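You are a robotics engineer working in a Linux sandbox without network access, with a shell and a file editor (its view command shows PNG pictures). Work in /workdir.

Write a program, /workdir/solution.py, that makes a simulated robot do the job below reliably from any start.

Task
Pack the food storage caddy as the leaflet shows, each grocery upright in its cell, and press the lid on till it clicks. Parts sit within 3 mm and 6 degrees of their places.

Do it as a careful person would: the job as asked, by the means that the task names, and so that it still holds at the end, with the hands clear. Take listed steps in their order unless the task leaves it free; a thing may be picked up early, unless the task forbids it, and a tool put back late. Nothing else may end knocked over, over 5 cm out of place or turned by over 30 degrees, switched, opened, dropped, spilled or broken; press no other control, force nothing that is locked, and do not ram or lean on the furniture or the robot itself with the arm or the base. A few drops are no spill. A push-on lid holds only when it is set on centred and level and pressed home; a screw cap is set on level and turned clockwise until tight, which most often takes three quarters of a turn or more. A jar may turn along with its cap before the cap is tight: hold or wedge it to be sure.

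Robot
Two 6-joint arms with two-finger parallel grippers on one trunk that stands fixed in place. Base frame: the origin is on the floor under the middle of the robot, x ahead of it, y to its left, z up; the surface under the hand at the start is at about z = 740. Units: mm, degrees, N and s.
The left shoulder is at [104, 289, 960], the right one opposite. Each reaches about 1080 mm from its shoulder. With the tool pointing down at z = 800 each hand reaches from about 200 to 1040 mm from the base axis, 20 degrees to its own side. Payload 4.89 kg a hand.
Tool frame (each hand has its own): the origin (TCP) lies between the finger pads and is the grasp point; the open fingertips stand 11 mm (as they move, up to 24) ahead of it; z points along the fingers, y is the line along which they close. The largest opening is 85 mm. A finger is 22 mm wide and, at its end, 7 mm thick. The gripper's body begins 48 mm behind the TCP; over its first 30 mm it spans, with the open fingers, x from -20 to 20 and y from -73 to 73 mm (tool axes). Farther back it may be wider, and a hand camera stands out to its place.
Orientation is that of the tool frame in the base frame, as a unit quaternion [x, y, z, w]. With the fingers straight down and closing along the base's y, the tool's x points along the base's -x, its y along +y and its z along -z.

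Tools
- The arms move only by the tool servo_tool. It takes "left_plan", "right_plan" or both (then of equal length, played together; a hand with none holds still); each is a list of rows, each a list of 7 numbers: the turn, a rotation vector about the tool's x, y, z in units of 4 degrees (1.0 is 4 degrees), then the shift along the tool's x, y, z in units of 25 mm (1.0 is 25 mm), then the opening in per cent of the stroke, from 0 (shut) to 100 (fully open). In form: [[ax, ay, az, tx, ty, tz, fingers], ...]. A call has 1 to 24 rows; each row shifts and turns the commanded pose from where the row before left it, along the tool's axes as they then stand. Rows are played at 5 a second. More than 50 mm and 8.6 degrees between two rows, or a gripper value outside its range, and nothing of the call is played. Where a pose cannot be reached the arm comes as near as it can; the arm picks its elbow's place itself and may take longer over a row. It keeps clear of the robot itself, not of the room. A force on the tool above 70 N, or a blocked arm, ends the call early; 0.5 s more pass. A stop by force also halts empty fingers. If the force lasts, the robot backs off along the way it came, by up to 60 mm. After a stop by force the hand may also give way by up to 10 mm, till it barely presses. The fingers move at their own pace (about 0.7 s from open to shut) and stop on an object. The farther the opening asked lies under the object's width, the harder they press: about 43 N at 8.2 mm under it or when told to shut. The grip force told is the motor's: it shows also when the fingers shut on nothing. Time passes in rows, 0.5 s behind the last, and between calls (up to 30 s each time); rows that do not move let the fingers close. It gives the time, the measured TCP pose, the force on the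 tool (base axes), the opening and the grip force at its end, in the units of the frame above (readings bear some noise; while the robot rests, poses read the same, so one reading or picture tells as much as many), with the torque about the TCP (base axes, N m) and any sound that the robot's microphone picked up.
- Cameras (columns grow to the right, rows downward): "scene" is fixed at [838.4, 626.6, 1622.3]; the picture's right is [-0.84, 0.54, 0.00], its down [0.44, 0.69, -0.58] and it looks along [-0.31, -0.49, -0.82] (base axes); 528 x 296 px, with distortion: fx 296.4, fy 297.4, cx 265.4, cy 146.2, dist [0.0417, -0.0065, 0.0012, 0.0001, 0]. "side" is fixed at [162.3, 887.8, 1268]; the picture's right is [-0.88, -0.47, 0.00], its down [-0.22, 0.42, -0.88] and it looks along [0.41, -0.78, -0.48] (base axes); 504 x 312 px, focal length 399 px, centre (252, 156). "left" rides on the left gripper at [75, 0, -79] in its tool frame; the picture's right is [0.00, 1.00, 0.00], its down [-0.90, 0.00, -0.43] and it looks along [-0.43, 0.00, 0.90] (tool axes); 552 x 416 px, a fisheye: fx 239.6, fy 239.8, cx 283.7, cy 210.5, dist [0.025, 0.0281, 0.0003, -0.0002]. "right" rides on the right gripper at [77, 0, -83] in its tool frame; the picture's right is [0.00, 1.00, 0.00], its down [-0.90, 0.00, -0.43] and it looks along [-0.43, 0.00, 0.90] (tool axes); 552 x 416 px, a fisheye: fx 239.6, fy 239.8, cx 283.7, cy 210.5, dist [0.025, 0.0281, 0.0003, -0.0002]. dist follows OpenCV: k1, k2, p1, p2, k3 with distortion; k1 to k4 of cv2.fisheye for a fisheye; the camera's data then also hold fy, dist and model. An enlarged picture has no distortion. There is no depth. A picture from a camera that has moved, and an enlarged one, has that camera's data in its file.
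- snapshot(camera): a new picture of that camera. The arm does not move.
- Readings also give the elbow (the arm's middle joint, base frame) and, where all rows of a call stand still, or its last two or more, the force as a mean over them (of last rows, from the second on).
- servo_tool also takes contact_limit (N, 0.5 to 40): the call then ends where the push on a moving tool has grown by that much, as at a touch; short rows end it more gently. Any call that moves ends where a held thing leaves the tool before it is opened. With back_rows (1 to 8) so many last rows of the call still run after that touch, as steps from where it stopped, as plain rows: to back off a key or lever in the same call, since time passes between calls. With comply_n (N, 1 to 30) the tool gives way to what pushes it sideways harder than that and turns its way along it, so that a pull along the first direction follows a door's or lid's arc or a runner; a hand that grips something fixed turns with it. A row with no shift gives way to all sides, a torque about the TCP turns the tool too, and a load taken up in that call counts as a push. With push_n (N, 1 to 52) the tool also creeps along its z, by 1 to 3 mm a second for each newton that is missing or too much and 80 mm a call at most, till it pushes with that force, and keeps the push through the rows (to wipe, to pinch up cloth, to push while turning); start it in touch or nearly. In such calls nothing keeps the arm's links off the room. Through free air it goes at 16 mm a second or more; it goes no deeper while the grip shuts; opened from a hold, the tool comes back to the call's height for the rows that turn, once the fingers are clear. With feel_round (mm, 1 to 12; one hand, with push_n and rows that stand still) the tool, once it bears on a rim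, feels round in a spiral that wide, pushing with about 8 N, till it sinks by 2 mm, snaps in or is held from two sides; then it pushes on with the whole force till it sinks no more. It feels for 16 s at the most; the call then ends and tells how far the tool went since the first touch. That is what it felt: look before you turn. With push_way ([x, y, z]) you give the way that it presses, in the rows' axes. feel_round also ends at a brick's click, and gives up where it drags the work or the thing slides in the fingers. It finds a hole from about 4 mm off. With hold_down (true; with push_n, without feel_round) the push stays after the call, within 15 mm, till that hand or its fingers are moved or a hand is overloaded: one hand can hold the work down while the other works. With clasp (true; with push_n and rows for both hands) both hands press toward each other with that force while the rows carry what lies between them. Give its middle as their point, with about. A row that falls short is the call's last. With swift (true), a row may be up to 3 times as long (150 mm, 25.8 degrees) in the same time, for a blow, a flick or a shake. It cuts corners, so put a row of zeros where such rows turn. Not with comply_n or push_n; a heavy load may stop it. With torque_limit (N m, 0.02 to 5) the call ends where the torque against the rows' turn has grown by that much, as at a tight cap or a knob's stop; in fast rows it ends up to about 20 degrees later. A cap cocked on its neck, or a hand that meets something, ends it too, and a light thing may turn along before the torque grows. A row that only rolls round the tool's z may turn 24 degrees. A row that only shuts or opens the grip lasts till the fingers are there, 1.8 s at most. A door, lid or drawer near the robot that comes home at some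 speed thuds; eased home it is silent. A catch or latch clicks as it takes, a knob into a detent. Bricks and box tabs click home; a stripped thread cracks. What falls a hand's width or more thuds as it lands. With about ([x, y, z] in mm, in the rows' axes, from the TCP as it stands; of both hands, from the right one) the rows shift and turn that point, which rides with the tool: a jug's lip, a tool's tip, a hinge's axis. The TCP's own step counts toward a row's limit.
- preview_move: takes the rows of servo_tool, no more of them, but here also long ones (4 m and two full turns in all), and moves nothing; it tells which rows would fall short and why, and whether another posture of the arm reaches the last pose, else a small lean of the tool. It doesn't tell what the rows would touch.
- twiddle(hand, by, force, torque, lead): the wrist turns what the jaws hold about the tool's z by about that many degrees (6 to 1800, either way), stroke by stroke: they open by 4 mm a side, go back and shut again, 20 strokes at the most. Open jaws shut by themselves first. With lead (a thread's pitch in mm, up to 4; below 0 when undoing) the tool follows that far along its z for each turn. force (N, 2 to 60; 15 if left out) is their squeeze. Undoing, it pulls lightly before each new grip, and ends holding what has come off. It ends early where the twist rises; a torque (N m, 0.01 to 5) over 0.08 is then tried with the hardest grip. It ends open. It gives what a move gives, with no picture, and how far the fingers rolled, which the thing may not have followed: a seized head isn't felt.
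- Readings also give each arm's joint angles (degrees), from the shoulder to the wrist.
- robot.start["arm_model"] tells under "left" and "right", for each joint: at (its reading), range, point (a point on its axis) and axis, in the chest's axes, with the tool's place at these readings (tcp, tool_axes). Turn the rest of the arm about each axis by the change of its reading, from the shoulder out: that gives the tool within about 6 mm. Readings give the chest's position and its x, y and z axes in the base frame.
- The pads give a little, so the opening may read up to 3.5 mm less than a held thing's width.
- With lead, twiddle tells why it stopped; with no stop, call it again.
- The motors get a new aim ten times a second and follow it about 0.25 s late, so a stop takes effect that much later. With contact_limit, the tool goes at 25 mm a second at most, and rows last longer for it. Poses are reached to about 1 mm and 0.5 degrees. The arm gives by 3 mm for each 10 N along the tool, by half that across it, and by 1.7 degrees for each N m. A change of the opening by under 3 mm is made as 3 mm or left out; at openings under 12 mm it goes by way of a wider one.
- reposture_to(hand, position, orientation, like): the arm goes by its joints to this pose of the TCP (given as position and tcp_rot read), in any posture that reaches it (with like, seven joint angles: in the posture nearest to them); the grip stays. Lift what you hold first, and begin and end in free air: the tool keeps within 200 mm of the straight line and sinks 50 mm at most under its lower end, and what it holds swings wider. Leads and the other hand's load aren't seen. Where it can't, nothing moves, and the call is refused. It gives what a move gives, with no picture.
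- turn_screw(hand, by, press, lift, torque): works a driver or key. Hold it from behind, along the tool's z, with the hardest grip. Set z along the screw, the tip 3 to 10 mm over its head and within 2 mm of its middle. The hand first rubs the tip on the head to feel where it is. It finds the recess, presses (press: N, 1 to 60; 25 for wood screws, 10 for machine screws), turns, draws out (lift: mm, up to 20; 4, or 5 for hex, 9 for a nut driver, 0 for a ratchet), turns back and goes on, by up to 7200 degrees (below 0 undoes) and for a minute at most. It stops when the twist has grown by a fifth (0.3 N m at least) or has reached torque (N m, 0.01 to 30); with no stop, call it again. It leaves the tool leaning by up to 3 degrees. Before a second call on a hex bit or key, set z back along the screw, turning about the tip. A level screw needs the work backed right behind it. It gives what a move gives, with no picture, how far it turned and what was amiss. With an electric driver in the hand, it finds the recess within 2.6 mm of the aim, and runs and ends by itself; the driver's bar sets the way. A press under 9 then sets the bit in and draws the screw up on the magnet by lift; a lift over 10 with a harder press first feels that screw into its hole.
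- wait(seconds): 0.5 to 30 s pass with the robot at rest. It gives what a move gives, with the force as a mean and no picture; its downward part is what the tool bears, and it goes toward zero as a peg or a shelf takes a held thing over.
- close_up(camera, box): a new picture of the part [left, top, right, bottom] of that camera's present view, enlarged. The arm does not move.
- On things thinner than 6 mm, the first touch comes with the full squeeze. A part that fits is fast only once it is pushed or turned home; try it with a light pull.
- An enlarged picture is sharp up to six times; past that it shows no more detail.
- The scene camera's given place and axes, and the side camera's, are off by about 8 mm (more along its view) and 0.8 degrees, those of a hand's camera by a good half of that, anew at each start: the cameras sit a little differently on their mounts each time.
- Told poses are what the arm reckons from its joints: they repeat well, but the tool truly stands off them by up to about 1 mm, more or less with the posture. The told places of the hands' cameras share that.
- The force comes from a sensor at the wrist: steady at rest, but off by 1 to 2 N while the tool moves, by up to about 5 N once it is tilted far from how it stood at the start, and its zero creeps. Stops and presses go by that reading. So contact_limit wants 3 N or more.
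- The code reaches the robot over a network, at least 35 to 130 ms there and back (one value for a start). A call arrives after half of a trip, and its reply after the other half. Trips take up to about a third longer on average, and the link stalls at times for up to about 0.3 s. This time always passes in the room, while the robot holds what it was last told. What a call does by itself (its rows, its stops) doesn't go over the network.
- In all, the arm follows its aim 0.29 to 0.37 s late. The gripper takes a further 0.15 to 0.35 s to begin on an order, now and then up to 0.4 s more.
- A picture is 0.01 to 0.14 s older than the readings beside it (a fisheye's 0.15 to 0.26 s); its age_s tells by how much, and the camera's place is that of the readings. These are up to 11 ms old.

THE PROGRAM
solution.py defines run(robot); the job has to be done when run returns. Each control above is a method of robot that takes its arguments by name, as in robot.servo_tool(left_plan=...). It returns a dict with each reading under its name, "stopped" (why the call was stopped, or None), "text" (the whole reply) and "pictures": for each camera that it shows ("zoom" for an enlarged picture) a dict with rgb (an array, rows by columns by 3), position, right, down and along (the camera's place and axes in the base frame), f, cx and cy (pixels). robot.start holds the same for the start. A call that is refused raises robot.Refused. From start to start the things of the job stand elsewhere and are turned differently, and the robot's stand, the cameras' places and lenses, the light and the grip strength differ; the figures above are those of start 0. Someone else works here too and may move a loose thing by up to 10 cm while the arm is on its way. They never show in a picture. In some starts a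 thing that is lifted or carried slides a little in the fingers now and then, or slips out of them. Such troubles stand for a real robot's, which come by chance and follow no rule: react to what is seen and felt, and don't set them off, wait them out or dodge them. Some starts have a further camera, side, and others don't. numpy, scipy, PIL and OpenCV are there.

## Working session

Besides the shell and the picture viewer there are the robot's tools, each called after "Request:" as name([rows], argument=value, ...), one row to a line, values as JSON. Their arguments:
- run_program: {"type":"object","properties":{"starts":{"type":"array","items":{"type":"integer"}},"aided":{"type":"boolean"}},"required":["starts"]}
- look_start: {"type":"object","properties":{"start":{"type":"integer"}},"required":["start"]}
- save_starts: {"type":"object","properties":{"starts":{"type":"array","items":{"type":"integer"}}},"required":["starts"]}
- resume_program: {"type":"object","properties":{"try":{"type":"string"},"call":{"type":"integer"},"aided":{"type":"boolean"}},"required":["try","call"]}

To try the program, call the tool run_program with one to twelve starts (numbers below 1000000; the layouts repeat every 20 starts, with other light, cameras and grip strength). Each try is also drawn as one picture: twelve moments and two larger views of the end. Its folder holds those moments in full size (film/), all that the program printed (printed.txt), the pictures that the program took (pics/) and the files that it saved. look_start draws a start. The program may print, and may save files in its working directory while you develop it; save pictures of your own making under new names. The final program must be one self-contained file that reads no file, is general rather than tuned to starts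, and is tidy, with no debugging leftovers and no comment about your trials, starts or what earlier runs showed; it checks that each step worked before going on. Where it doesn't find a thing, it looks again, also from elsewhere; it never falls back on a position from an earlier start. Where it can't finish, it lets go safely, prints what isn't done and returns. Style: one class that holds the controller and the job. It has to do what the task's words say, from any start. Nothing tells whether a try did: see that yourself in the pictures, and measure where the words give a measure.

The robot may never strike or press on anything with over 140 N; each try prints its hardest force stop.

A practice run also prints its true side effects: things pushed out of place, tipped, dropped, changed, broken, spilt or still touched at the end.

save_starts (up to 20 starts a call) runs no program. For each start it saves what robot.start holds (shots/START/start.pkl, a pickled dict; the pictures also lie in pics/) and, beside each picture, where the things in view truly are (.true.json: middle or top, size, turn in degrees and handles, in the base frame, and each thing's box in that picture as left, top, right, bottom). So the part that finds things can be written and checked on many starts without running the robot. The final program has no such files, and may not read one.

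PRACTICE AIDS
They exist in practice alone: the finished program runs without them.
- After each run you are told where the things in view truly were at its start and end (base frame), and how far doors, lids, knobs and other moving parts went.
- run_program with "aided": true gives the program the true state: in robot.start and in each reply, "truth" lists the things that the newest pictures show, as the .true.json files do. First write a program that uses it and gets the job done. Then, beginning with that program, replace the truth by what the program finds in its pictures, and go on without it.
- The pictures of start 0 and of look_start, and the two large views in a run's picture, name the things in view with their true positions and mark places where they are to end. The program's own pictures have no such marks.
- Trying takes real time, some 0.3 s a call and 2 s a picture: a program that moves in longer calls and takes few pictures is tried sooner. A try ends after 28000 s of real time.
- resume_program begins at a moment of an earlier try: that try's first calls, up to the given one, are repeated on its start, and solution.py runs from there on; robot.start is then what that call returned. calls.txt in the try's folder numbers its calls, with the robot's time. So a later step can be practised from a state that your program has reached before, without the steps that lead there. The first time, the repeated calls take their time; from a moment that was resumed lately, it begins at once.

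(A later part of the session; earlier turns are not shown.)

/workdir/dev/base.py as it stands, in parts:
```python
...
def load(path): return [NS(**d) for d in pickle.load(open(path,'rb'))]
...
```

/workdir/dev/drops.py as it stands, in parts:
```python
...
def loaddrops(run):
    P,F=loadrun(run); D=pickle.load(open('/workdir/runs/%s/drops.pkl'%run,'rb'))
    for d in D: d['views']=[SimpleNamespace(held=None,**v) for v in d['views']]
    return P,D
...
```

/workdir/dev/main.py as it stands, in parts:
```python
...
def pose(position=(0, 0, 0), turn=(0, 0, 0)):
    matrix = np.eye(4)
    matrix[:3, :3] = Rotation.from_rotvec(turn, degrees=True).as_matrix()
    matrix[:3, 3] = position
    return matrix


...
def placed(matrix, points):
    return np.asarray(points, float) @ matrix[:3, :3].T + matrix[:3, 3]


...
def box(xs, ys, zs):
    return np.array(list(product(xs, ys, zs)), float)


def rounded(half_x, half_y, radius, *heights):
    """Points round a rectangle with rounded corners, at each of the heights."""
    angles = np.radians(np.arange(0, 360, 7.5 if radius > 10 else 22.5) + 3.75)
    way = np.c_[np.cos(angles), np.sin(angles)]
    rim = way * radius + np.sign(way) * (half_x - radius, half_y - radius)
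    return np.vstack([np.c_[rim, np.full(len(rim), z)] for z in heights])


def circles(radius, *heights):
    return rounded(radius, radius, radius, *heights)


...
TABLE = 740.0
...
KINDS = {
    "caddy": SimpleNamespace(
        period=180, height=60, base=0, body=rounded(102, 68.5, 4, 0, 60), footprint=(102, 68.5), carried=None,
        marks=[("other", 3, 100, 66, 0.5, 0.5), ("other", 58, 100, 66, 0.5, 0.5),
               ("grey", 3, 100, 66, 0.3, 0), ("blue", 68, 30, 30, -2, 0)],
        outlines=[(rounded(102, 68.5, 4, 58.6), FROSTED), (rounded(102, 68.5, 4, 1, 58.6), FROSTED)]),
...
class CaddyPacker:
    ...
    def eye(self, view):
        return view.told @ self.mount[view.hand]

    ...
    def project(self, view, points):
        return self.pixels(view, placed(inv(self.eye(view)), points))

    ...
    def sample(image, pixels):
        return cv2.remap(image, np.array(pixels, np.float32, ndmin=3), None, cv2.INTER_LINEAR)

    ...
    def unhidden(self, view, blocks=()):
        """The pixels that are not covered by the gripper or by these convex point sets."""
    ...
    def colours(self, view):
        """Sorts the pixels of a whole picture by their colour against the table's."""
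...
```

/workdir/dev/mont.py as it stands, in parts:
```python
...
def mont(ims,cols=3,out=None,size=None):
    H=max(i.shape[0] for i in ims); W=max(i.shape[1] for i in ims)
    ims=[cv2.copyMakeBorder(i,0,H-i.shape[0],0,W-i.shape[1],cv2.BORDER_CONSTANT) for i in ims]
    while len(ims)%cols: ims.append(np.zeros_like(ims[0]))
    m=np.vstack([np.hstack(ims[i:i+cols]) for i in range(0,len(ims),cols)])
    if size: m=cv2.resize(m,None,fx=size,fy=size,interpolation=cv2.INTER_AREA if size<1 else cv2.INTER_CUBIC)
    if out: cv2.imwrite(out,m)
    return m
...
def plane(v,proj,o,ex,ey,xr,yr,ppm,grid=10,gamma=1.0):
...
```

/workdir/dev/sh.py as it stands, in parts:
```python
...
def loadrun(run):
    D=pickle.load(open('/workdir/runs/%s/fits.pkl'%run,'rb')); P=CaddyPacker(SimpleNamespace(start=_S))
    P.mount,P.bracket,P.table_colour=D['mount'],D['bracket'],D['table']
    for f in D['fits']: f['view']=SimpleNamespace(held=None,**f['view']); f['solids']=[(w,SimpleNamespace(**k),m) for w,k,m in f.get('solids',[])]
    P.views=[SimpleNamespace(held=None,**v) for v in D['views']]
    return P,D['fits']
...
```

```bash
cd /workdir; sed -n 720,1000p dev/main.py; cat dev/tail.py; cat dev/mk.sh; cat dev/drops.py; cat dev/x_drop.py
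```

```text
        x, y, _ = placed(at, box((-11, 0, 11), (-reach, reach), [0])).T
        room = min(outside(x - other.pose[0, 3], y - other.pose[1, 3], yaw_of(other.pose), *other.kind.footprint).min()
                   for other in self.things if other is not thing)
        return max(0, 20 - room) / 5

    def plan(self, thing, target):
        """The easiest way for one hand to take a thing to a pose, or to that pose turned about."""
        inside = self.in_caddy(thing)
        takes = [upright(thing.pose, yaw_of(thing.pose) + turn) for turn in range(0, 360, thing.kind.period or 15)]
        if inside:
            room = [abs(wrapped(yaw_of(at) - yaw_of(target), 180)) / 5 for at in takes]
        else:
            room = [self.crowding(thing, at) for at in takes]
        best = SimpleNamespace(cost=np.inf)
        for hand, lean in product(SIDE, (0, 8, 15, -8, -15)):
            grip = self.grip_of(thing.kind, lean)
            costs = np.add([self.strain(hand, at, grip) for at in takes], room)
            cost = costs.min() + self.strain(hand, self.handier(hand, target, grip), grip)
            cost += abs(lean) / 5 + 0.3 * (hand != self.hand)
            if cost < best.cost:
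                best = SimpleNamespace(cost=cost, hand=hand, grip=grip, take=takes[costs.argmin()], inside=inside)
        return best

    def handier(self, hand, at, grip):
        """This pose or the same turned about, whichever is easier on the arm."""
        return min((at, at @ pose(turn=(0, 0, 180))), key=lambda way: self.strain(hand, way, grip))

    def halfway_place(self, thing):
        """A free spot on the table where one hand can leave a thing for the other."""
        spots = box(range(380, 760, 20), range(-200, 201, 20), [TABLE])
        around = circles(thing.kind.footprint[0] + 35, 20)[::4]
        clutter = self.share(self.views, "other", spots[:, None] + np.r_[around, around * (0.4, 0.4, 1)]).max(1)

        def cost(spot, mess):
            at = pose(spot)
            return (20 * mess + 10 * max(self.crowding(thing, upright(at, yaw)) for yaw in (0, 45, 90, 135))
                    + sum(self.strain(hand, at, self.grip_of(thing.kind, 0)) for hand in SIDE)
                    + apart(at, self.caddy.pose) / 200)

        return pose(spots[np.argmin(list(map(cost, spots, clutter)))])

    # ---------------------------------------------------------------- handling

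    def pick(self, thing, plan):
        kind = thing.kind
        self.use(plan.hand)
        floor = TABLE + (FLOOR if plan.inside else kind.base)
        gape = kind.free if plan.inside else kind.gape
        thing.pose = raised(plan.take, floor - plan.take[2, 3])

        def grasp(height=0):
            yaw = yaw_of(thing.pose if kind.period else plan.take)
            return pose((*thing.pose[:2, 3], floor + height), (0, 0, yaw)) @ plan.grip

        for height in (CARRY - 30, kind.depth + 12):
            self.travel(grasp(height) @ pose((-40 * thing.thin, 0, 0)), opening=STROKE, rest=2)
            self.confirm(thing, LEANING if thing.thin else STANDING)
        self.go(grasp(kind.depth + 12), opening=gape, rest=4)
        self.go(grasp(), step=5, contact_limit=6, rest=1)
        self.go(grasp(), opening=max(0, kind.width - 9), rest=3)
        thing.span = self.reading[self.hand + "_gripper_width"]
        if not -min(4, kind.width / 2) < thing.span - kind.width < 3:
            self.go(grasp(), opening=gape, rest=3)
            raise RuntimeError(f"the fingers did not close on the {thing.name}")
        thing.grip, thing.origin, self.held = plan.grip, grasp() @ inv(plan.grip), thing
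        self.go(grasp(20), step=10)
        self.go(grasp(CARRY), step=30)

    def fetch(self, name, target):
        """Picks up the handiest thing of this name that is not yet packed."""
        loose = [thing for thing in self.things if thing.name == name and not thing.packed]
        loose = [thing for thing in loose if self.in_caddy(thing)] or loose
        plan, thing = min(((self.plan(thing, target), thing) for thing in loose), key=lambda pair: pair[0].cost)
        if plan.cost == np.inf and not thing.thin:
            plan = self.plan(thing, self.halfway_place(thing))
        if plan.cost == np.inf:
            self.search(thing)
            raise RuntimeError(f"no hand can take the {name} to its place")
        self.pick(thing, plan)

    def lower(self, at):
        """Lets the held thing down till it touches; tells how far above this pose that is."""
        tool = at @ self.held.grip
        if not self.move(raised(tool, 3), step=4, contact_limit=5):
            self.move(raised(tool, -6), step=1.2, contact_limit=4)
        return self.tool(self.hand)[2, 3] - tool[2, 3]

    def let_go(self):
        thing, self.held = self.held, None
        thing.pose = self.tool(self.hand) @ inv(thing.grip)
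        return thing

    def release(self):
        thing = self.let_go()
        self.go(self.aim[self.hand], opening=thing.kind.free, rest=3)
        self.go(raised(self.aim[self.hand], thing.kind.depth + 25), step=15)

    def set_down(self, at):
        self.travel(raised(at, 35) @ self.held.grip)
        self.lower(at)
        self.release()

    def put(self, seat):
        """Brings the held thing down on a pose given in the caddy's frame."""
        thing = self.held
        target = self.handier(self.hand, self.caddy.pose @ seat, thing.grip)
        if self.strain(self.hand, target, thing.grip) > 100:
            self.set_down(thing.origin if thing.thin else self.handier(self.hand, self.halfway_place(thing), thing.grip))
            raise RuntimeError(f"the {thing.name} is left for the other hand")
        seat = inv(self.caddy.pose) @ target

        def place(height):
            at = levelled(self.caddy.pose) @ seat
            return raised(at, TABLE + height - at[2, 3])

        for height in (CARRY, 82 if thing.thin else 100):
            self.travel(place(height) @ thing.grip, rest=2)
            if not self.measure_held():
                self.set_down(thing.origin)
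                raise RuntimeError(f"the {thing.name} did not sit well in the fingers")
            self.confirm(self.caddy, STEADY, STANDING)
        self.go(place(height) @ thing.grip)
        near = 66 if thing.thin or thing.name == "lid" else 24
        self.go(place(near) @ thing.grip, step=4.5, contact_limit=5)
        self.settle(place(near) @ thing.grip)
        short = self.lower(place(seat[2, 3]))
        self.note("short", short)
        if short > 18:
            raise RuntimeError(f"the {thing.name} does not go down")

    def press_lid(self):
        """Presses the lid straight down till it clicks."""
        for force in (40, 52):
            way = (-self.tool(self.hand)[2, :3]).tolist()
            self.move(self.aim[self.hand], rest=20, push_n=force, push_way=way)
            self.aim[self.hand] = self.tool(self.hand)
            self.note("pressed", self.reading.get("heard"), self.tool(self.hand)[2, 3])
            if any(sound in str(self.reading.get("heard")) for sound in ("snap", "click")):
                return
        raise RuntimeError("the lid did not click")

    def inspect(self, thing, seat, tolerance):
        """Looks whether a thing that was just let go sits in its place."""
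        self.go(self.aim[self.hand] @ pose((-40 * thing.thin, 0, 0)), opening=STROKE, rest=4)
        if thing.name != "lid":
            self.measure(self.caddy, STEADY)
        thing.pose = self.handier(self.hand, self.caddy.pose @ seat, thing.grip)
        seen = self.measure(thing, SEATED)
        error = inv(self.caddy.pose @ seat) @ thing.pose
        self.note("RESULT", thing.name, seen, error[:3, 3], turn_of(error))
        askew = abs(wrapped(yaw_of(error), thing.kind.period)) if thing.kind.period else 0
        if not seen or norm(error[:2, 3]) > tolerance or abs(error[2, 3]) > 4 or askew > 4:
            raise RuntimeError(f"the {thing.name} does not sit in its place")

    def pack(self, name, seat):
        for attempt in range(ATTEMPTS):
            try:
                if not self.held:
                    self.fetch(name, self.caddy.pose @ seat)
                thing = self.held
                self.put(seat)
                if name == "lid":
                    self.press_lid()
                self.release()
                if name == "lid":
                    self.inspect(thing, seat, 99)
                else:
                    self.inspect(thing, seat, 2.2 + 0.3 * attempt)
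                thing.packed = True
                return
            except RuntimeError as setback:
                print(f"Setback: {setback}.")
                self.note("SETBACK", setback)
                self.rise()
        raise RuntimeError(f"the {name} could not be put in its place")

    def do_job(self):
        steps = list(LEAFLET)
        try:
            self.take_stock()
            while steps:
                name, foot, yaw = steps[0]
                self.pack(name, pose(foot, (0, 0, yaw)))
                steps.pop(0)
            print("The caddy is packed and its lid has clicked.")
        except (RuntimeError, self.robot.Refused) as trouble:
            print(f"Stopped: {trouble}. Not done: {', '.join(name for name, _, _ in steps)}.")
        if self.held:
            self.set_down(self.held.origin)
        self.park()


def run(robot):
    CaddyPacker(robot).do_job()


# ======== development only
import pickle, traceback, time
np.set_printoptions(suppress=True, precision=2, linewidth=220)
class Dev(CaddyPacker):
    def __init__(s, robot):
        s.f = open('log.txt', 'w'); s.fits = []; s.truth = []; s.calls = 0
        class Wrap:
            start = robot.start; Refused = robot.Refused
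            def __getattr__(w, name):
                def call(**kw):
                    r = getattr(robot, name)(**kw); s.calls += 1
                    if r.get('truth'): s.truth = r['truth']; s.watch(r)
                    for k in r:
                        if any(x in k for x in ('sound', 'heard', 'slid', 'slip', 'left the')): s.note('   KEY', k, r[k])
                    return r
                return call
        super().__init__(Wrap())
    def watch(s, r):
        s.known = getattr(s, 'known', []); s.trace = getattr(s, 'trace', [])
        rd = r if 'left_position' in r else s.reading
        s.trace.append((s.calls, s.hand, s.held and s.held.name, {k: v for k, v in rd.items() if k not in ('pictures', 'text', 'truth', 'arm_model')}, r['truth']))
        JOB = ('storage caddy', 'long partition', 'short partition', 'tomato paste can', 'saltine stack', 'salsa jar', 'caddy lid', 'partition block')
        for t in r['truth']:
            n = t['name']
            if n not in JOB: continue
            c = np.array(t['centre']); old = [o for o in s.known if o['name'] == n]
            if s.held and s.held.name.split()[0] in n and (c[2] > 800 or norm(placed(inv(s.tool(s.hand)), c)) < 75): continue
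            d = min([norm(c - o['centre']) for o in old] or [99])
            if d > 5:
                s.known.append(t)
                if s.calls > 50 and not (getattr(s, 'last', None) == n.split()[-1] and s.hand and norm(placed(inv(s.tool(s.hand)), c)) < 75 and not t.get('tilt')): s.note('   MOVED', n, c, 'yaw', t.get('yaw'), 'tilt', t.get('tilt'), 'nearest before %.0f' % d, 'tool at', s.tool(s.hand)[:3, 3])
        if s.held: s.last = s.held.name.split()[-1]
    def note(s, *a): print('[%d]' % s.calls, *a, file=s.f, flush=True)
    def move(s, goal, **kw):
        try: r = super().move(goal, **kw)
        except RuntimeError:
            s.note('   LOST', goal[:3, 3], s.tool(s.hand)[:3, 3], s.reading['stopped'], s.reading[s.hand + '_gripper_width'], s.reading.get('heard')); raise
        h = s.hand; e = inv(goal) @ s.tool(h); d = s.reading
        s.note('  mv', h[0], goal[:3, 3].round(1), 'yaw %.1f' % yaw_of(goal), {k: v for k, v in kw.items() if k not in ('rest', 'step')} or '', 'e', e[:3, 3].round(1), turn_of(e).round(1), 'F', d[h + '_ft_force'], 'w', d[h + '_gripper_width'], d[h + '_grasp_force'], 't', d['clock'], 'STOP ' + r if r else '')
        if r: s.note('   TEXT', ' | '.join(l for l in d['text'].split('\n') if not l.startswith(('left_', 'right_', 'chest', 'clock')) and 'joints allow' not in l)[:600])
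        return r
    def fit(s, view, kind, guess, spread, outlines, solids=(), **kw):
        at, sup = super().fit(view, kind, guess, spread, outlines, solids, **kw)
        name = [n for n, k in KINDS.items() if k is kind]; name = name[0] if name else 'other'
        e = inv(guess) @ at; key = name.split()[0]
        full = {'caddy': 'storage caddy', 'lid': 'caddy lid', 'can': 'tomato paste can', 'jar': 'salsa jar'}.get(name, name)
        tt = [t for t in s.truth if t['name'] == full]; mid = placed(at, (0, 0, kind.height / 2)); tx = ''; tr = None
        if tt:
            tr = min(tt, key=lambda t: norm(np.array(t['centre']) - mid)); tool = view.told @ inv(s.bracket[view.hand])
            tx = 'true-est(tool) %s yaw %.1f tilt %s' % (((np.array(tr['centre']) - mid) @ tool[:3, :3]).round(1), wrapped(tr['yaw'] - yaw_of(at), kind.period or 1e-3), tr.get('tilt'))
        s.note(' FIT', len(s.fits), name, 'HELD' if s.held and s.held.kind is kind else '', 'sup %.2f' % sup, 'd', e[:3, 3].round(1), turn_of(e).round(1), 'at', at[:3, 3].round(1), tx)
        s.fits.append(dict(view={k: v for k, v in vars(view).items() if k not in ('held', 'clear')}, name=name, guess=guess, spread=spread, outlines=outlines, solids=[(w, vars(k), m) for w, k, m in solids], at=at, sup=sup, truth=tr, held=bool(s.held and s.held.kind is kind), kw=kw))
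        return at, sup
    def plan(s, thing, target, *a, **kw):
        p = super().plan(thing, target, *a, **kw)
        s.note(' plan', thing.name, thing.pose[:2, 3], '->', target[:2, 3], 'cost %.2f' % p.cost, *((p.hand, 'take %.0f' % yaw_of(p.take), 'lean %.0f' % np.degrees(np.arcsin(p.grip[0, 2]))) if p.cost < 1e9 else ()))
        return p
    def search(s, thing):
        s.nsearch = getattr(s, 'nsearch', 0) + 1
        s.note('SEARCH', thing.name, thing.pose[:3, 3], [(t['centre'], t.get('yaw'), t.get('tilt')) for t in s.truth if thing.name.split()[0] in t['name']])
        if s.nsearch > 3: raise KeyError('too many searches')
        try: super().search(thing)
        finally: s.note('SEARCHED', thing.name, thing.pose[:3, 3], yaw_of(thing.pose), [(t['centre'], t.get('yaw'), t.get('tilt')) for t in s.truth if thing.name.split()[0] in t['name']])
    def snapshot(s):
        v = super().snapshot(); s.snaps = getattr(s, 'snaps', []); s.snaps.append((s.calls, {k: x for k, x in vars(v).items() if k != 'held'}, s.held and (s.held.name, s.held.grip), s.truth)); return v
    def save(s):
        pickle.dump(dict(snaps=getattr(s, 'snaps', [])[24:], trace=getattr(s, 'trace', []), fits=s.fits, mount=s.mount, bracket=s.bracket, table=s.table_colour, views=[{k: v for k, v in vars(w).items() if k not in ('held', 'colours', 'clear')} for w in getattr(s, 'views', [])]), open('fits.pkl', 'wb'))
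def run(robot):
    d = Dev(robot)
    try: d.do_job()
    except Exception: d.note(traceback.format_exc()); print(traceback.format_exc()[-300:])
    d.save()
cd /workdir; cat dev/main.py dev/tail.py $1 > solution.py; python -m py_compile solution.py
from sh import *
def loaddrops(run):
    P,F=loadrun(run); D=pickle.load(open('/workdir/runs/%s/drops.pkl'%run,'rb'))
    for d in D: d['views']=[SimpleNamespace(held=None,**v) for v in d['views']]
    return P,D
if __name__=='__main__':
    P,D=loaddrops(sys.argv[1]); ims=[]
    for d in D:
        im=np.ascontiguousarray(d['views'][0].rgb[20:330,70:490,::-1]); cv2.putText(im,d['name']+' '+d['where'],(4,16),0,.55,(255,0,255),2); ims.append(im)
    mont(ims,3,'/workdir/v/a.png',1.2)

def run(robot):
    d = Dev(robot); out = []
    try:
        d.take_stock()
        rng = np.random.default_rng(int(abs(d.caddy.pose[0, 3]) * 10))
        rack = [t for t in d.things if t.name == 'short partition'][0].pose.copy()
        mode = int(round(robot.start['left_position'][0])) % 2
        order = [('long partition', 'table'), ('short partition', 'rack'), ('short partition', 'caddy' if mode else 'table'), ('saltine stack', 'table'), ('can', 'table'), ('jar', 'table'),
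                 ('can' if mode else 'jar', 'caddy'), ('saltine stack', 'lid'), ('lid', 'rack')]
        for name, where in order:
            d.fetch(name, d.caddy.pose @ pose((0, 0, 4), (0, 0, 0))); thing = d.held
            lid = d.things[-1]
            at = {'table': lambda: d.halfway_place(thing) if not thing.thin else pose(((rack[:3, 3] + d.caddy.pose[:3, 3]) / 2)), 'rack': lambda: pose(rack[:3, 3] + (-45, -50, 0)),
                  'caddy': lambda: pose(placed(d.caddy.pose, (60, 45 * (not thing.thin), 0))), 'lid': lambda: pose(lid.pose[:3, 3] + (60, -70, 0))}[where]()
            if where == 'rack' and name == 'lid': at = pose(rack[:3, 3] + (-110, -30, 0))
            lean = 0 if name == 'lid' or thing.thin else 28
            tool = downward((at[0, 3], at[1, 3], d.level() + 5), yaw_of(d.aim[d.hand]) * 0.5 + rng.uniform(-25, 25), lean)
            d.travel(tool); d.let_go(); d.move(tool, opening=STROKE, rest=8); thing.packed = True
            known = [(o.name, o.pose.copy()) for o in d.things if not o.packed]
            thing.pose = pose((0, 0, -500)); spot = tool[:2, 3]
            views = d.look_round(spot)
            tr = [t for t in d.truth if name.split()[0] in t['name']]
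            d.note('DROP', name, where, spot, [(t['centre'], t.get('yaw'), t.get('tilt')) for t in tr])
            out.append(dict(name=name, where=where, spot=spot, known=known, truth=d.truth, views=[{k: x for k, x in vars(v).items() if k != 'held'} for v in views]))
        d.park()
    except Exception: d.note(traceback.format_exc()); print(traceback.format_exc()[-200:])
    d.snaps = []; d.save(); pickle.dump(out, open('drops.pkl', 'wb'))
```

```bash
cd /workdir/dev; cat sh.py | head -40; python - <<'E'
import pickle,glob,numpy as np
f=sorted(glob.glob('/workdir/shots/*/start.pkl'))[0]
s=pickle.load(open(f,'rb'))
for k,v in s['arm_model']['left'].items(): print(k,v)
for r in (1,2,4,8):
    print(r); print(''.join(l[:260]+'\n' for l in open('/workdir/runs/011_start%d/log.txt'%r) if 'DROP' in l).replace('\n\n','\n'))
E
```

```text
import sys; sys.path.insert(0,'/workdir/dev')
from main import *
import pickle
from mont import mont
np.set_printoptions(suppress=True,precision=2,linewidth=200)
_S=pickle.load(open('/workdir/shots/0/start.pkl','rb'))
def loadrun(run):
    D=pickle.load(open('/workdir/runs/%s/fits.pkl'%run,'rb')); P=CaddyPacker(SimpleNamespace(start=_S))
    P.mount,P.bracket,P.table_colour=D['mount'],D['bracket'],D['table']
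    for f in D['fits']: f['view']=SimpleNamespace(held=None,**f['view']); f['solids']=[(w,SimpleNamespace(**k),m) for w,k,m in f.get('solids',[])]
    P.views=[SimpleNamespace(held=None,**v) for v in D['views']]
    return P,D['fits']
def draw(P,v,kind,at,txt='',outl=None,solids=(),zoom=1):
    im=np.ascontiguousarray(v.rgb[...,::-1]); cl=v.clear=P.unhidden(v); im[cl<.5]=(im[cl<.5]*.8+[0,0,25]).astype(np.uint8)
    im=cv2.resize(im,None,fx=zoom,fy=zoom,interpolation=cv2.INTER_CUBIC)
    for t,px,n,s in P.edge_points(v,outl or kind.outlines,at,[(at,kind,-1.2),*solids]):
        for q in px[::2]: cv2.circle(im,tuple(int(x) for x in ((q+.5)*zoom-.5)*16),14,(0,255,255),-1,cv2.LINE_AA,4)
    cv2.putText(im,txt,(4,16),0,0.55,(255,0,255),2); return im
if __name__=='__main__':
    ims=[]
    for a in sys.argv[1:]:
        if 'start' in a: P,F=loadrun(a); continue
        f=F[int(a)]; ims.append(draw(P,f['view'],KINDS.get(f['name']),f['at'],'%s %s %.2f'%(a,f['name'],f['sup']),f.get('outlines'),f['solids']))
    mont(ims,min(3,len(ims)) if len(ims)!=4 else 2,'/workdir/v/a.png')
at [-18.47, 5.65, 0.0, 96.18, 101.82, 89.98, -18.47]
range [[-170.0, 170.0], [-95.0, 112.0], [0.0, 0.0], [2.0, 164.0], [-66.0, 273.0], [-170.0, 170.0], [-175.0, 175.0]]
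point [[60.0, 420.0, 0.0], [103.7, 289.1, 0.0], [103.7, 289.1, 0.0], [101.9, 426.6, 422.9], [465.8, 548.2, 342.5], [506.1, 427.7, 342.5], [600.9, 459.4, 242.5]]
axis [[0.0, 0.0, -1.0], [-0.3169, 0.9485, 0.0], [0.0, 0.0, 0.0], [-0.3169, 0.9485, 0.0], [0.3169, -0.9485, 0.0], [0.9485, 0.3169, -0.0003], [0.0001, 0.0005, 1.0]]
slides [False, False, False, False, False, False, False]
tcp [600.9, 459.3, 100.5]
tool_axes [[-1.0, -0.0001, 0.0001], [-0.0001, 1.0, -0.0005], [-0.0001, -0.0005, -1.0]]
1
[78] DROP long partition table [619.6  173.17] [([626.0, 164.0, 775.0], -58.0, 0)]
[103] DROP short partition rack [665. 265.] [([742.0, 325.0, 780.0], -71.0, 3), ([628.0, 242.0, 741.0], -58.0, 90)]
[128] DROP short partition caddy [582.61   4.01] [([485.0, 47.0, 745.0], 102.0, 90), ([628.0, 242.0, 741.0], -58.0, 90)]
[153] DROP saltine stack table [ 440. -120.] [([595.0, -171.0, 783.0], -94.0, 0), ([517.0, -184.0, 764.0], -143.0, 90)]
[179] DROP can table [ 460. -140.] [([782.0, -53.0, 783.0], -156.0, 0), ([394.0, -51.0, 766.0], -24.0, 90)]
[204] DROP jar table [ 460. -140.] [([902.0, -237.0, 780.0], 114.0, 0), ([435.0, -34.0, 766.0], 45.0, 90)]
[229] DROP can caddy [603.1   44.07] [([577.0, -15.0, 770.0], 151.0, 90), ([407.0, 5.0, 26.0], -44.0, 90)]
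[254] DROP saltine stack lid [536. 254.] [([687.0, 209.0, 769.0], 7.0, 86), ([493.0, -222.0, 764.0], 18.0, 90)]
[281] DROP lid rack [600. 285.] [([602.0, 264.0, 807.0], -9.0, 15)]

2
[78] DROP long partition table [653.66  98.2 ] [([641.0, 85.0, 784.0], -148.0, 12)]
[103] DROP short partition rack [686. 184.] [([633.0, 188.0, 769.0], 177.0, 90), ([696.0, 239.0, 780.0], -95.0, 5)]
[128] DROP short partition table [653.66  98.2 ] [([622.0, 189.0, 751.0], 176.0, 90), ([590.0, 142.0, 749.0], 116.0, 97)]
[153] DROP saltine stack table [380. -40.] [([670.0, -274.0, 783.0], -19.0, 0), ([435.0, -69.0, 783.0], 64.0, 0)]
[179] DROP can table [380. -40.] [([438.0, -19.0, 766.0], -159.0, 90), ([743.0, -376.0, 783.0], -105.0, 0)]
[204] DROP jar table [380. -40.] [([743.0, -221.0, 780.0], 91.0, 0), ([320.0, -40.0, 766.0], -56.0, 90)]
[230] DROP jar caddy [523.42 -90.77] [([610.0, -46.0, 770.0], 119.0, 90), ([320.0, -40.0, 766.0], -56.0, 90)]
[255] DROP saltine stack lid [497. 110.] [([596.0, 117.0, 776.0], 79.0, 98), ([441.0, -122.0, 783.0], 122.0, 0)]
[280] DROP lid rack [621. 204.] [([582.0, 167.0, 788.0], 50.0, 8)]

4
[78] DROP long partition table [676.93 227.65] [([674.0, 237.0, 762.0], 177.0, 58)]
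[103] DROP short partition rack [674. 274.] [([686.0, 230.0, 762.0], 179.0, 59), ([681.0, 338.0, 780.0], -96.0, 0)]
[128] DROP short partition table [676.93 227.65] [([685.0, 227.0, 760.0], 180.0, 62), ([680.0, 212.0, 789.0], 178.0, 54)]
[154] DROP saltine stack table [440. 140.] [([532.0, -64.0, 783.0], 127.0, 0), ([482.0, 168.0, 764.0], 95.0, 90)]
[179] DROP can table [440. 140.] [([535.0, -156.0, 783.0], 5.0, 0), ([525.0, 234.0, 783.0], 51.0, 180)]
[204] DROP jar table [440. 140.] [([668.0, -235.0, 780.0], 43.0, 0), ([435.0, 33.0, 766.0], 34.0, 90)]
[230] DROP jar caddy [691.56 180.38] [([645.0, 98.0, 770.0], 180.0, 90), ([435.0, 33.0, 766.0], 34.0, 90)]
[255] DROP saltine stack lid [518. 281.] [([586.0, 269.0, 775.0], 116.0, 75), ([407.0, 189.0, 764.0], 140.0, 90)]
[283] DROP lid rack [609. 294.] [([612.0, 294.0, 808.0], -40.0, 15)]

8
[78] DROP long partition table [673.63  13.97] [([642.0, 45.0, 753.0], -173.0, 78)]
[103] DROP short partition rack [686. 112.] [([675.0, 104.0, 753.0], 92.0, 98), ([729.0, 164.0, 780.0], -97.0, 3)]
[128] DROP short partition table [673.63  13.97] [([673.0, 104.0, 753.0], 94.0, 95), ([687.0, 6.0, 750.0], -175.0, 75)]
[154] DROP saltine stack table [620. 180.] [([645.0, 192.0, 785.0], 157.0, 6), ([703.0, -313.0, 783.0], 120.0, 0)]
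[180] DROP can table [620. 180.] [([775.0, -207.0, 783.0], 159.0, 0), ([719.0, 305.0, 766.0], 129.0, 90)]
```

```bash
cd /workdir; grep -h -A2 "LOST" runs/0{06,07,08,09,10}_*/log.txt | grep -E "LOST|SETBACK|SEARCH " | cut -c1-220 | head -40; ls runs/011_start1; sed -n 1,12p runs/011_start1/calls.txt | cut -c1-150
```

```text
[343]    LOST [738.99  22.47 944.54] [642.8 127.9 943.6] stopped in row 5 (right hand): the held thing left the tool; the commanded pose is now the measured one 4.3 None
[343] SETBACK the lid slipped out of the fingers
[60]    LOST [759.7   96.63 948.74] [760.3  97.  929.2] stopped in row 4 (left hand): the held thing left the tool; the commanded pose is now the measured one 0.0 None
[60] SETBACK the long partition slipped out of the fingers
[148]    LOST [ 588.53 -132.64  947.95] [ 589.  -133.5  942.1] stopped in row 4 (left hand): the held thing left the tool; the commanded pose is now the measured one 39.2 None
[148] SETBACK the saltine stack slipped out of the fingers
[263]    LOST [840.86  86.36 947.48] [717.9  33.2 948.8] stopped in row 7 (left hand): the held thing left the tool; the commanded pose is now the measured one 41.2 thud
[263] SETBACK the can slipped out of the fingers
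[60]    LOST [803.62 284.3  948.74] [804.  284.7 935. ] stopped in row 4 (left hand): the held thing left the tool; the commanded pose is now the measured one 0.0 None
[60] SETBACK the long partition slipped out of the fingers
[146]    LOST [ 516.64 -177.34  947.95] [ 516.7 -177.3  948. ] stopped in row 4 (left hand): the held thing left the tool; the commanded pose is now the measured one 39.2 thud
[146] SETBACK the saltine stack slipped out of the fingers
[88]    LOST [700.71 246.89 843.74] [700.8 246.4 844.5] stopped in row 2 (left hand): the held thing left the tool; the commanded pose is now the measured one 0.0 None
[88] SETBACK the short partition slipped out of the fingers
calls.txt
drops.pkl
film
film.png
fits.pkl
log.txt
pics
printed.txt
solution.py
1 2.8 s servo_tool
2 4.9 s servo_tool
3 5.0 s snapshot
4 8.1 s servo_tool
5 8.2 s snapshot
6 10.4 s servo_tool
7 10.5 s snapshot
8 12.8 s servo_tool
9 12.9 s snapshot
10 15.1 s servo_tool
11 15.2 s snapshot
12 17.5 s servo_tool
```

```bash
cd /workdir/dev; cat mont.py; cat > c1.py <<'E'
from drops import *
COL=dict(green=(0,200,0),blue=(255,0,0),red=(0,0,255),cream=(0,255,255),grey=(128,128,128),wood=(0,90,160))
def paint(P,v):
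    c=P.colours(v); im=np.zeros(v.rgb.shape,np.uint8); im[c['other']]=(60,60,60)
    for k in ('wood','grey','cream','red','green','blue'): im[c[k]]=COL[k]
    im[v.clear<.5]//=3; return im
if __name__=='__main__':
    ims=[]
    for run,i,j in (('011_start1',7,0),('011_start2',7,2),('011_start4',7,3)):
        P,D=loaddrops(run); v=D[i]['views'][j]
        ims+=[v.rgb[10:340,40:520,::-1].copy(),paint(P,v)[10:340,40:520]]
    mont(ims,2,'/workdir/v/a.png',1.4)
E
python c1.py
```

```text
import cv2,sys,numpy as np
def mont(ims,cols=3,out=None,size=None):
    H=max(i.shape[0] for i in ims); W=max(i.shape[1] for i in ims)
    ims=[cv2.copyMakeBorder(i,0,H-i.shape[0],0,W-i.shape[1],cv2.BORDER_CONSTANT) for i in ims]
    while len(ims)%cols: ims.append(np.zeros_like(ims[0]))
    m=np.vstack([np.hstack(ims[i:i+cols]) for i in range(0,len(ims),cols)])
    if size: m=cv2.resize(m,None,fx=size,fy=size,interpolation=cv2.INTER_AREA if size<1 else cv2.INTER_CUBIC)
    if out: cv2.imwrite(out,m)
    return m
if __name__=='__main__':
    out,cols=sys.argv[1],int(sys.argv[2])
    mont([cv2.imread(f) for f in sys.argv[3:]],cols,out)
def plane(v,proj,o,ex,ey,xr,yr,ppm,grid=10,gamma=1.0):
    o,ex,ey=[np.array(a,float) for a in(o,ex,ey)]
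    X,Y=np.meshgrid(xr[0]+np.arange(int((xr[1]-xr[0])*ppm))/ppm,yr[1]-np.arange(int((yr[1]-yr[0])*ppm))/ppm)
    uv=proj(v,o+X[...,None]*ex+Y[...,None]*ey).astype(np.float32)
    im=cv2.remap(np.ascontiguousarray(v.rgb[...,::-1]),uv[...,0],uv[...,1],cv2.INTER_CUBIC)
    im=(255*(im/255.)**gamma).astype(np.uint8)
    if grid:
        for x in range(int(np.ceil(xr[0]/grid))*grid,int(xr[1]),grid):
            c=int(round((x-xr[0])*ppm)); im[::5,c]=(0,0,255); cv2.putText(im,str(x),(c+1,10),0,0.35,(0,255,255),1)
        for y in range(int(np.ceil(yr[0]/grid))*grid+grid*(yr[0]%grid==0),int(yr[1])+1,grid):
            c=min(int(round((yr[1]-y)*ppm)),im.shape[0]-1); im[c,::5]=(0,0,255); cv2.putText(im,str(y),(1,c-1),0,0.35,(0,255,255),1)
    return im
```

View /workdir/v/a.png

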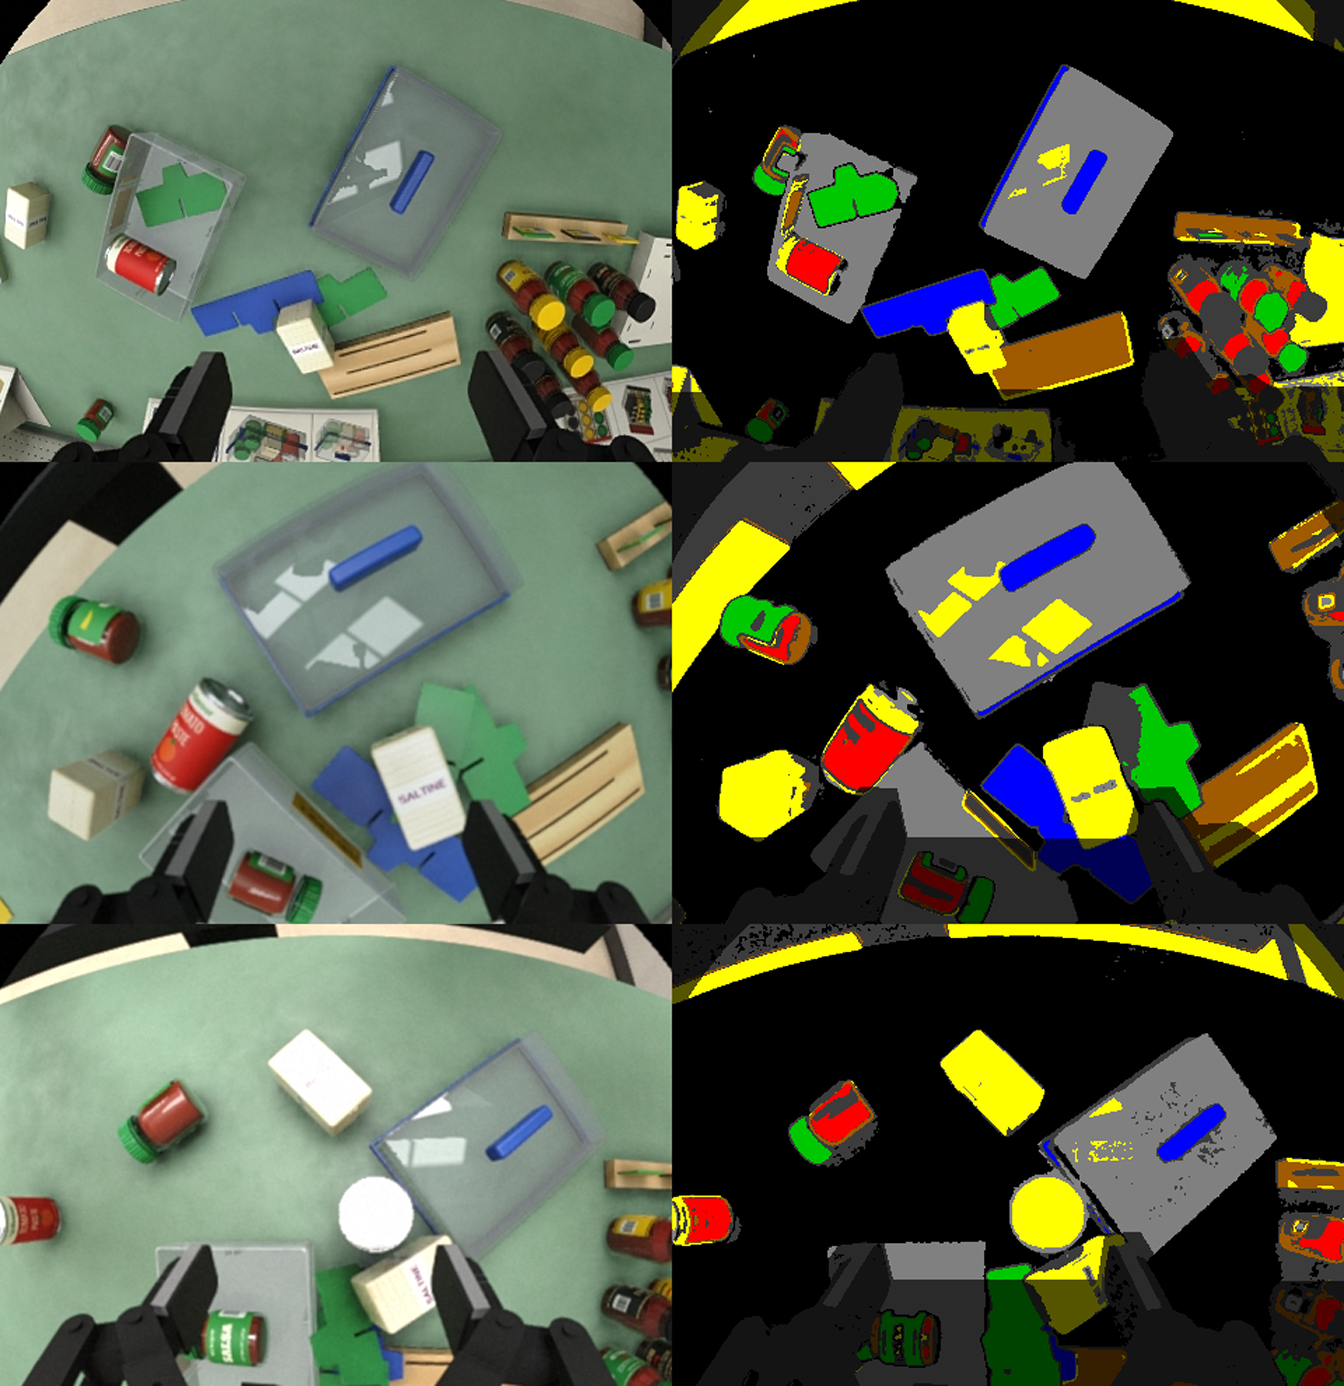

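```bash
cd /workdir/dev; cat > c2.py <<'E'
from sh import *
from mont import plane
ims=[]
for run in ('010_start5','010_start7','010_start9','010_start10'):
    P,F=loadrun(run)
    fs=[f for f in F if f['name']=='saltine stack' and f['sup']>.6]
    for f in [f for f in fs if f['held']][::2][:2]+[f for f in fs if not f['held']][1:2]:
        v=f['view']; at=f['at']; e=placed(inv(at),P.eye(v)[:3,3]); k=int(np.round(np.degrees(np.arctan2(e[1],e[0]))/90))
        a=at@pose(turn=(0,0,90*k))
        ims.append(plane(v,P.project,placed(a,(24.3,0,0)),a[:3,1],a[:3,2],(-30,30),(-5,92),4,grid=10))
mont(ims,6,'/workdir/v/a.png')
E
python c2.py
```

```text
(no output)
```

View /workdir/v/a.png

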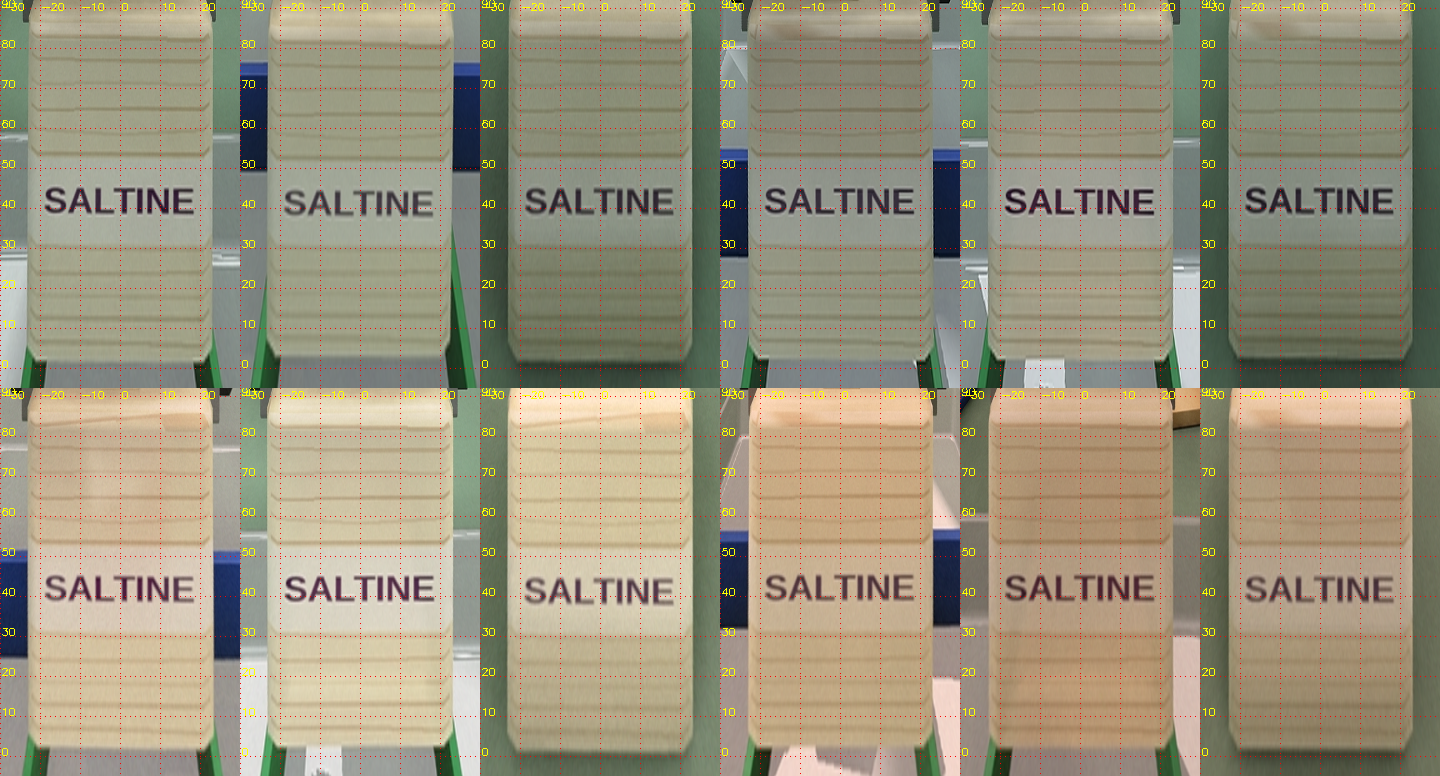

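```bash
cd /workdir/dev; cat > loc.py <<'E'
from drops import *
import time
def plate(half):
    return np.r_[box(np.linspace(1.5-half,half-1.5,11),[0],(1.5,25,48.5)),box((-10,0,10),[0],(58,68))]
PARTS={'long partition':[('blue',plate(97.5))],'short partition':[('green',plate(64))],
 'saltine stack':[('cream',rounded(23,23,3,2,28,58,84)[::2])],
 'can':[('red',circles(24.5,7,27,46,66)[::4]),('tin',circles(24,72,83)[::4])],
 'jar':[('green',circles(23,66,78)[::4]),('salsa',circles(23,3,14,50)[::4])],
 'lid':[('blue',rounded(33,5.5,3,53,71)),('grey',rounded(102,68,4,2,46))]}
for k in KINDS: KINDS[k].parts=PARTS.get(k,[])
def colours(self,view):
    new=not hasattr(view,'colours')
    c=CaddyPacker.colours0(self,view)
    if new:
        logs=np.log(cv2.GaussianBlur(view.rgb.astype(np.float32),(0,0),0.6)+6); split=np.array([[1,0,0],[-1,-1,1],[0,1,0]])
        red,blue,light=np.moveaxis((logs-np.log(view.table+6))@split,-1,0)
        c['tin']=c['cream']|c['grey']; c['salsa']=(red>.45)|c['green']
    return c
CaddyPacker.colours0=CaddyPacker.colours; CaddyPacker.colours=colours
def share(self,views,colour,points,known=()):
    found=seen=0
    for view in views:
        mask=self.colours(view)[colour].astype(np.float32)
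        if known: mask*=0.4+0.6*self.unhidden(view,known)
        pixels=self.project(view,points)
        weight=self.sample(view.clear,pixels)*400**2/((points-self.eye(view)[:3,3])**2).sum(-1)
        found,seen=found+weight*self.sample(mask,pixels),seen+weight
    return (found/np.maximum(seen,0.5)).astype(np.float32)
CaddyPacker.share=share
def locate(self,thing,views,middle,half):
    kind,rng=thing.kind,np.random.default_rng(0)
    known={colour:[placed(o.pose,(p-p.mean(0))*1.12+p.mean(0)) for o in self.things if o is not thing for c,p in o.kind.parts if c==colour] for colour,_ in kind.parts}
    pivot=kind.parts[0][1].mean(0)
    def rated(turns,centres):
        axes=turns.as_matrix().transpose(0,2,1)
        foot=centres[:,2]+((kind.body-pivot)@axes)[...,2].min(1)-TABLE
        centres=centres+np.outer(np.maximum(0,-foot),(0,0,1))
        shares=[self.share(views,c,(p-pivot)@axes+centres[:,None],known[c])**2 for c,p in kind.parts]
        return centres,np.mean([s.mean(1) for s in shares],0)-np.maximum(0,foot)/1000
    grid=box(*[np.linspace(m-h,m+h,60) for m,h in zip(middle,half)],TABLE+np.arange(2,130,9))
    odds=self.share(views,kind.parts[0][0],grid.reshape(-1,60,3),known[kind.parts[0][0]]).ravel().astype(float)**8+1e-9
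    centres=grid[rng.choice(len(grid),4000,p=odds/odds.sum())]
    tilt=rng.choice((0,90,90,180),4000)+rng.normal(0,1,4000)*rng.choice((0,30),4000)
    turns=Rotation.from_euler('ZXZ',np.c_[rng.uniform(0,360,4000),tilt,90*rng.integers(4,size=4000)*(not thing.thin)],degrees=True)
    centres,scores=rated(turns,centres)
    for keep,size in zip(np.geomspace(150,4,30).astype(int),np.geomspace(12,0.7,30)):
        best=np.argsort(-scores)[:keep]; tries=max(6,200//keep); index=np.repeat(best,tries)
        nudge=rng.normal(0,size,(keep,tries,6))*(rng.random((keep,tries,6))<0.5); nudge[:,0]=0; nudge=nudge.reshape(-1,6)
        turns=turns[index]*Rotation.from_rotvec(nudge[:,3:]*1.5,degrees=True)
        centres,scores=rated(turns,centres[index]+nudge[:,:3]*.6)
        best=scores.reshape(keep,tries).argmax(1)+np.arange(keep)*tries
        turns,centres,scores=turns[best],centres[best],scores[best]
    b=scores.argmax()
    return pose(centres[b],turns[b].as_rotvec(degrees=True))@pose(-pivot),scores[b]
CaddyPacker.locate=locate
FULL={'caddy':'storage caddy','lid':'caddy lid','can':'tomato paste can','jar':'salsa jar'}
def overlay(P,v,kind,at,txt):
    im=cv2.resize(np.ascontiguousarray(v.rgb[...,::-1]),None,fx=2,fy=2,interpolation=cv2.INTER_CUBIC)
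    for (c,p),col in zip(kind.parts,((255,0,255),(0,255,255))):
        for q in P.project(v,placed(at,p)): cv2.circle(im,tuple(int(x) for x in ((q+.5)*2-.5)*16),18,col,-1,cv2.LINE_AA,4)
    m=(P.project(v,placed(at,(0,0,40)))*2).astype(int); x=np.clip(m[0]-120,0,1104-240); y=np.clip(m[1]-100,0,832-200); im=im[y:y+200,x:x+240].copy()
    cv2.putText(im,txt,(2,14),0,.45,(0,0,0),3); cv2.putText(im,txt,(2,14),0,.45,(255,255,255),1); return im
if __name__=='__main__':
    ims=[]
    for run in sys.argv[1:]:
        P,D=loaddrops(run); prev=[]
        for i,d in enumerate(D):
            mk=lambda n,p:SimpleNamespace(name=n,kind=KINDS[n],pose=p,thin='partition' in n)
            thing=mk(d['name'],None); P.things=[mk(n,p) for n,p in d['known']]+prev
            t0=time.time(); at,sc=P.locate(thing,d['views'],d['spot'],(220,220)); dt=time.time()-t0
            mid=placed(at,(0,0,thing.kind.height/2)); tt=[t for t in d['truth'] if t['name']==FULL.get(d['name'],d['name'])]
            t=min(tt,key=lambda t:norm(t['centre']-mid))
            print(run[-2:],i,d['name'][:7],'%.2f'%sc,'err',(t['centre']-mid).round(0),'tilt %.0f'%np.degrees(np.arccos(at[2,2])),t.get('tilt'),'%.0fs'%dt)
            prev.append(mk(d['name'],at)); ims.append(overlay(P,d['views'][3],thing.kind,at,'%s %d %.2f'%(run[-2:],i,sc)))
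    mont(ims,6,'/workdir/v/%s.png'%sys.argv[1][-1])
E
(python loc.py 011_start1 011_start2 > /tmp/a.txt &  python loc.py 011_start4 011_start8 > /tmp/b.txt; wait); cat /tmp/a.txt /tmp/b.txt; python -c "
import cv2,numpy as np
cv2.imwrite('/workdir/v/a.png',np.vstack([cv2.imread('/workdir/v/1.png'),cv2.imread('/workdir/v/4.png')]))"
```

```text
t1 0 long pa 0.84 err [ 0.  1. -2.] tilt 0 0 1s
t1 1 short p 0.59 err [ -23. -164.  -42.] tilt 51 3 1s
t1 2 short p 0.75 err [ -6.  -5. -14.] tilt 167 90 1s
t1 3 saltine 0.79 err [297. 135.  -9.] tilt 102 90 1s
t1 4 can 0.65 err [ 0.  1. -0.] tilt 90 90 1s
t1 5 jar 0.75 err [-0. -1. -0.] tilt 90 90 1s
t1 6 can 0.87 err [-12. -22.   2.] tilt 93 90 1s
t1 7 saltine 0.93 err [-79. -30. -94.] tilt 53 86 1s
t1 8 lid 0.65 err [-47.  -4. -66.] tilt 84 15 1s
t2 0 long pa 0.94 err [0. 0. 1.] tilt 9 12 1s
t2 1 short p 0.73 err [-5. -5.  7.] tilt 174 90 1s
t2 2 short p 0.80 err [ 6. 13. -4.] tilt 162 90 1s
t2 3 saltine 0.83 err [205. 109.   9.] tilt 92 0 1s
t2 4 can 0.85 err [-18.   5. -10.] tilt 75 90 1s
t2 5 jar 0.97 err [-272. -192.   -1.] tilt 88 90 1s
t2 6 jar 0.62 err [ -24. -186.    4.] tilt 90 90 1s
t2 7 saltine 0.92 err [-119.  -32.  -97.] tilt 131 98 1s
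t2 8 lid 0.70 err [ 3. -3.  5.] tilt 4 8 1s
t4 0 long pa 0.94 err [ -2.  -1. -14.] tilt 2 58 1s
t4 1 short p 0.90 err [  2.  -3. -13.] tilt 9 59 1s
t4 2 short p 0.99 err [-1.  4. 10.] tilt 9 54 1s
t4 3 saltine 0.90 err [ 0. -0. -1.] tilt 90 90 1s
t4 4 can 0.62 err [ 12. -22.   9.] tilt 79 180 1s
t4 5 jar 0.80 err [-254. -183.  -28.] tilt 54 90 1s
t4 6 jar 0.63 err [  25. -108.   -0.] tilt 97 90 2s
t4 7 saltine 0.95 err [-172.  -10.  -64.] tilt 137 75 1s
t4 8 lid 0.76 err [-2. -3.  0.] tilt 13 15 1s
t8 0 long pa 0.92 err [ -6.   6. -21.] tilt 15 78 1s
t8 1 short p 0.69 err [-6. -9. -3.] tilt 171 98 1s
t8 2 short p 0.93 err [  3. -39.  -9.] tilt 164 75 1s
t8 3 saltine 1.00 err [-203.  174.   -8.] tilt 136 6 1s
t8 4 can 0.54 err [ 0.  1. -1.] tilt 90 90 1s
```

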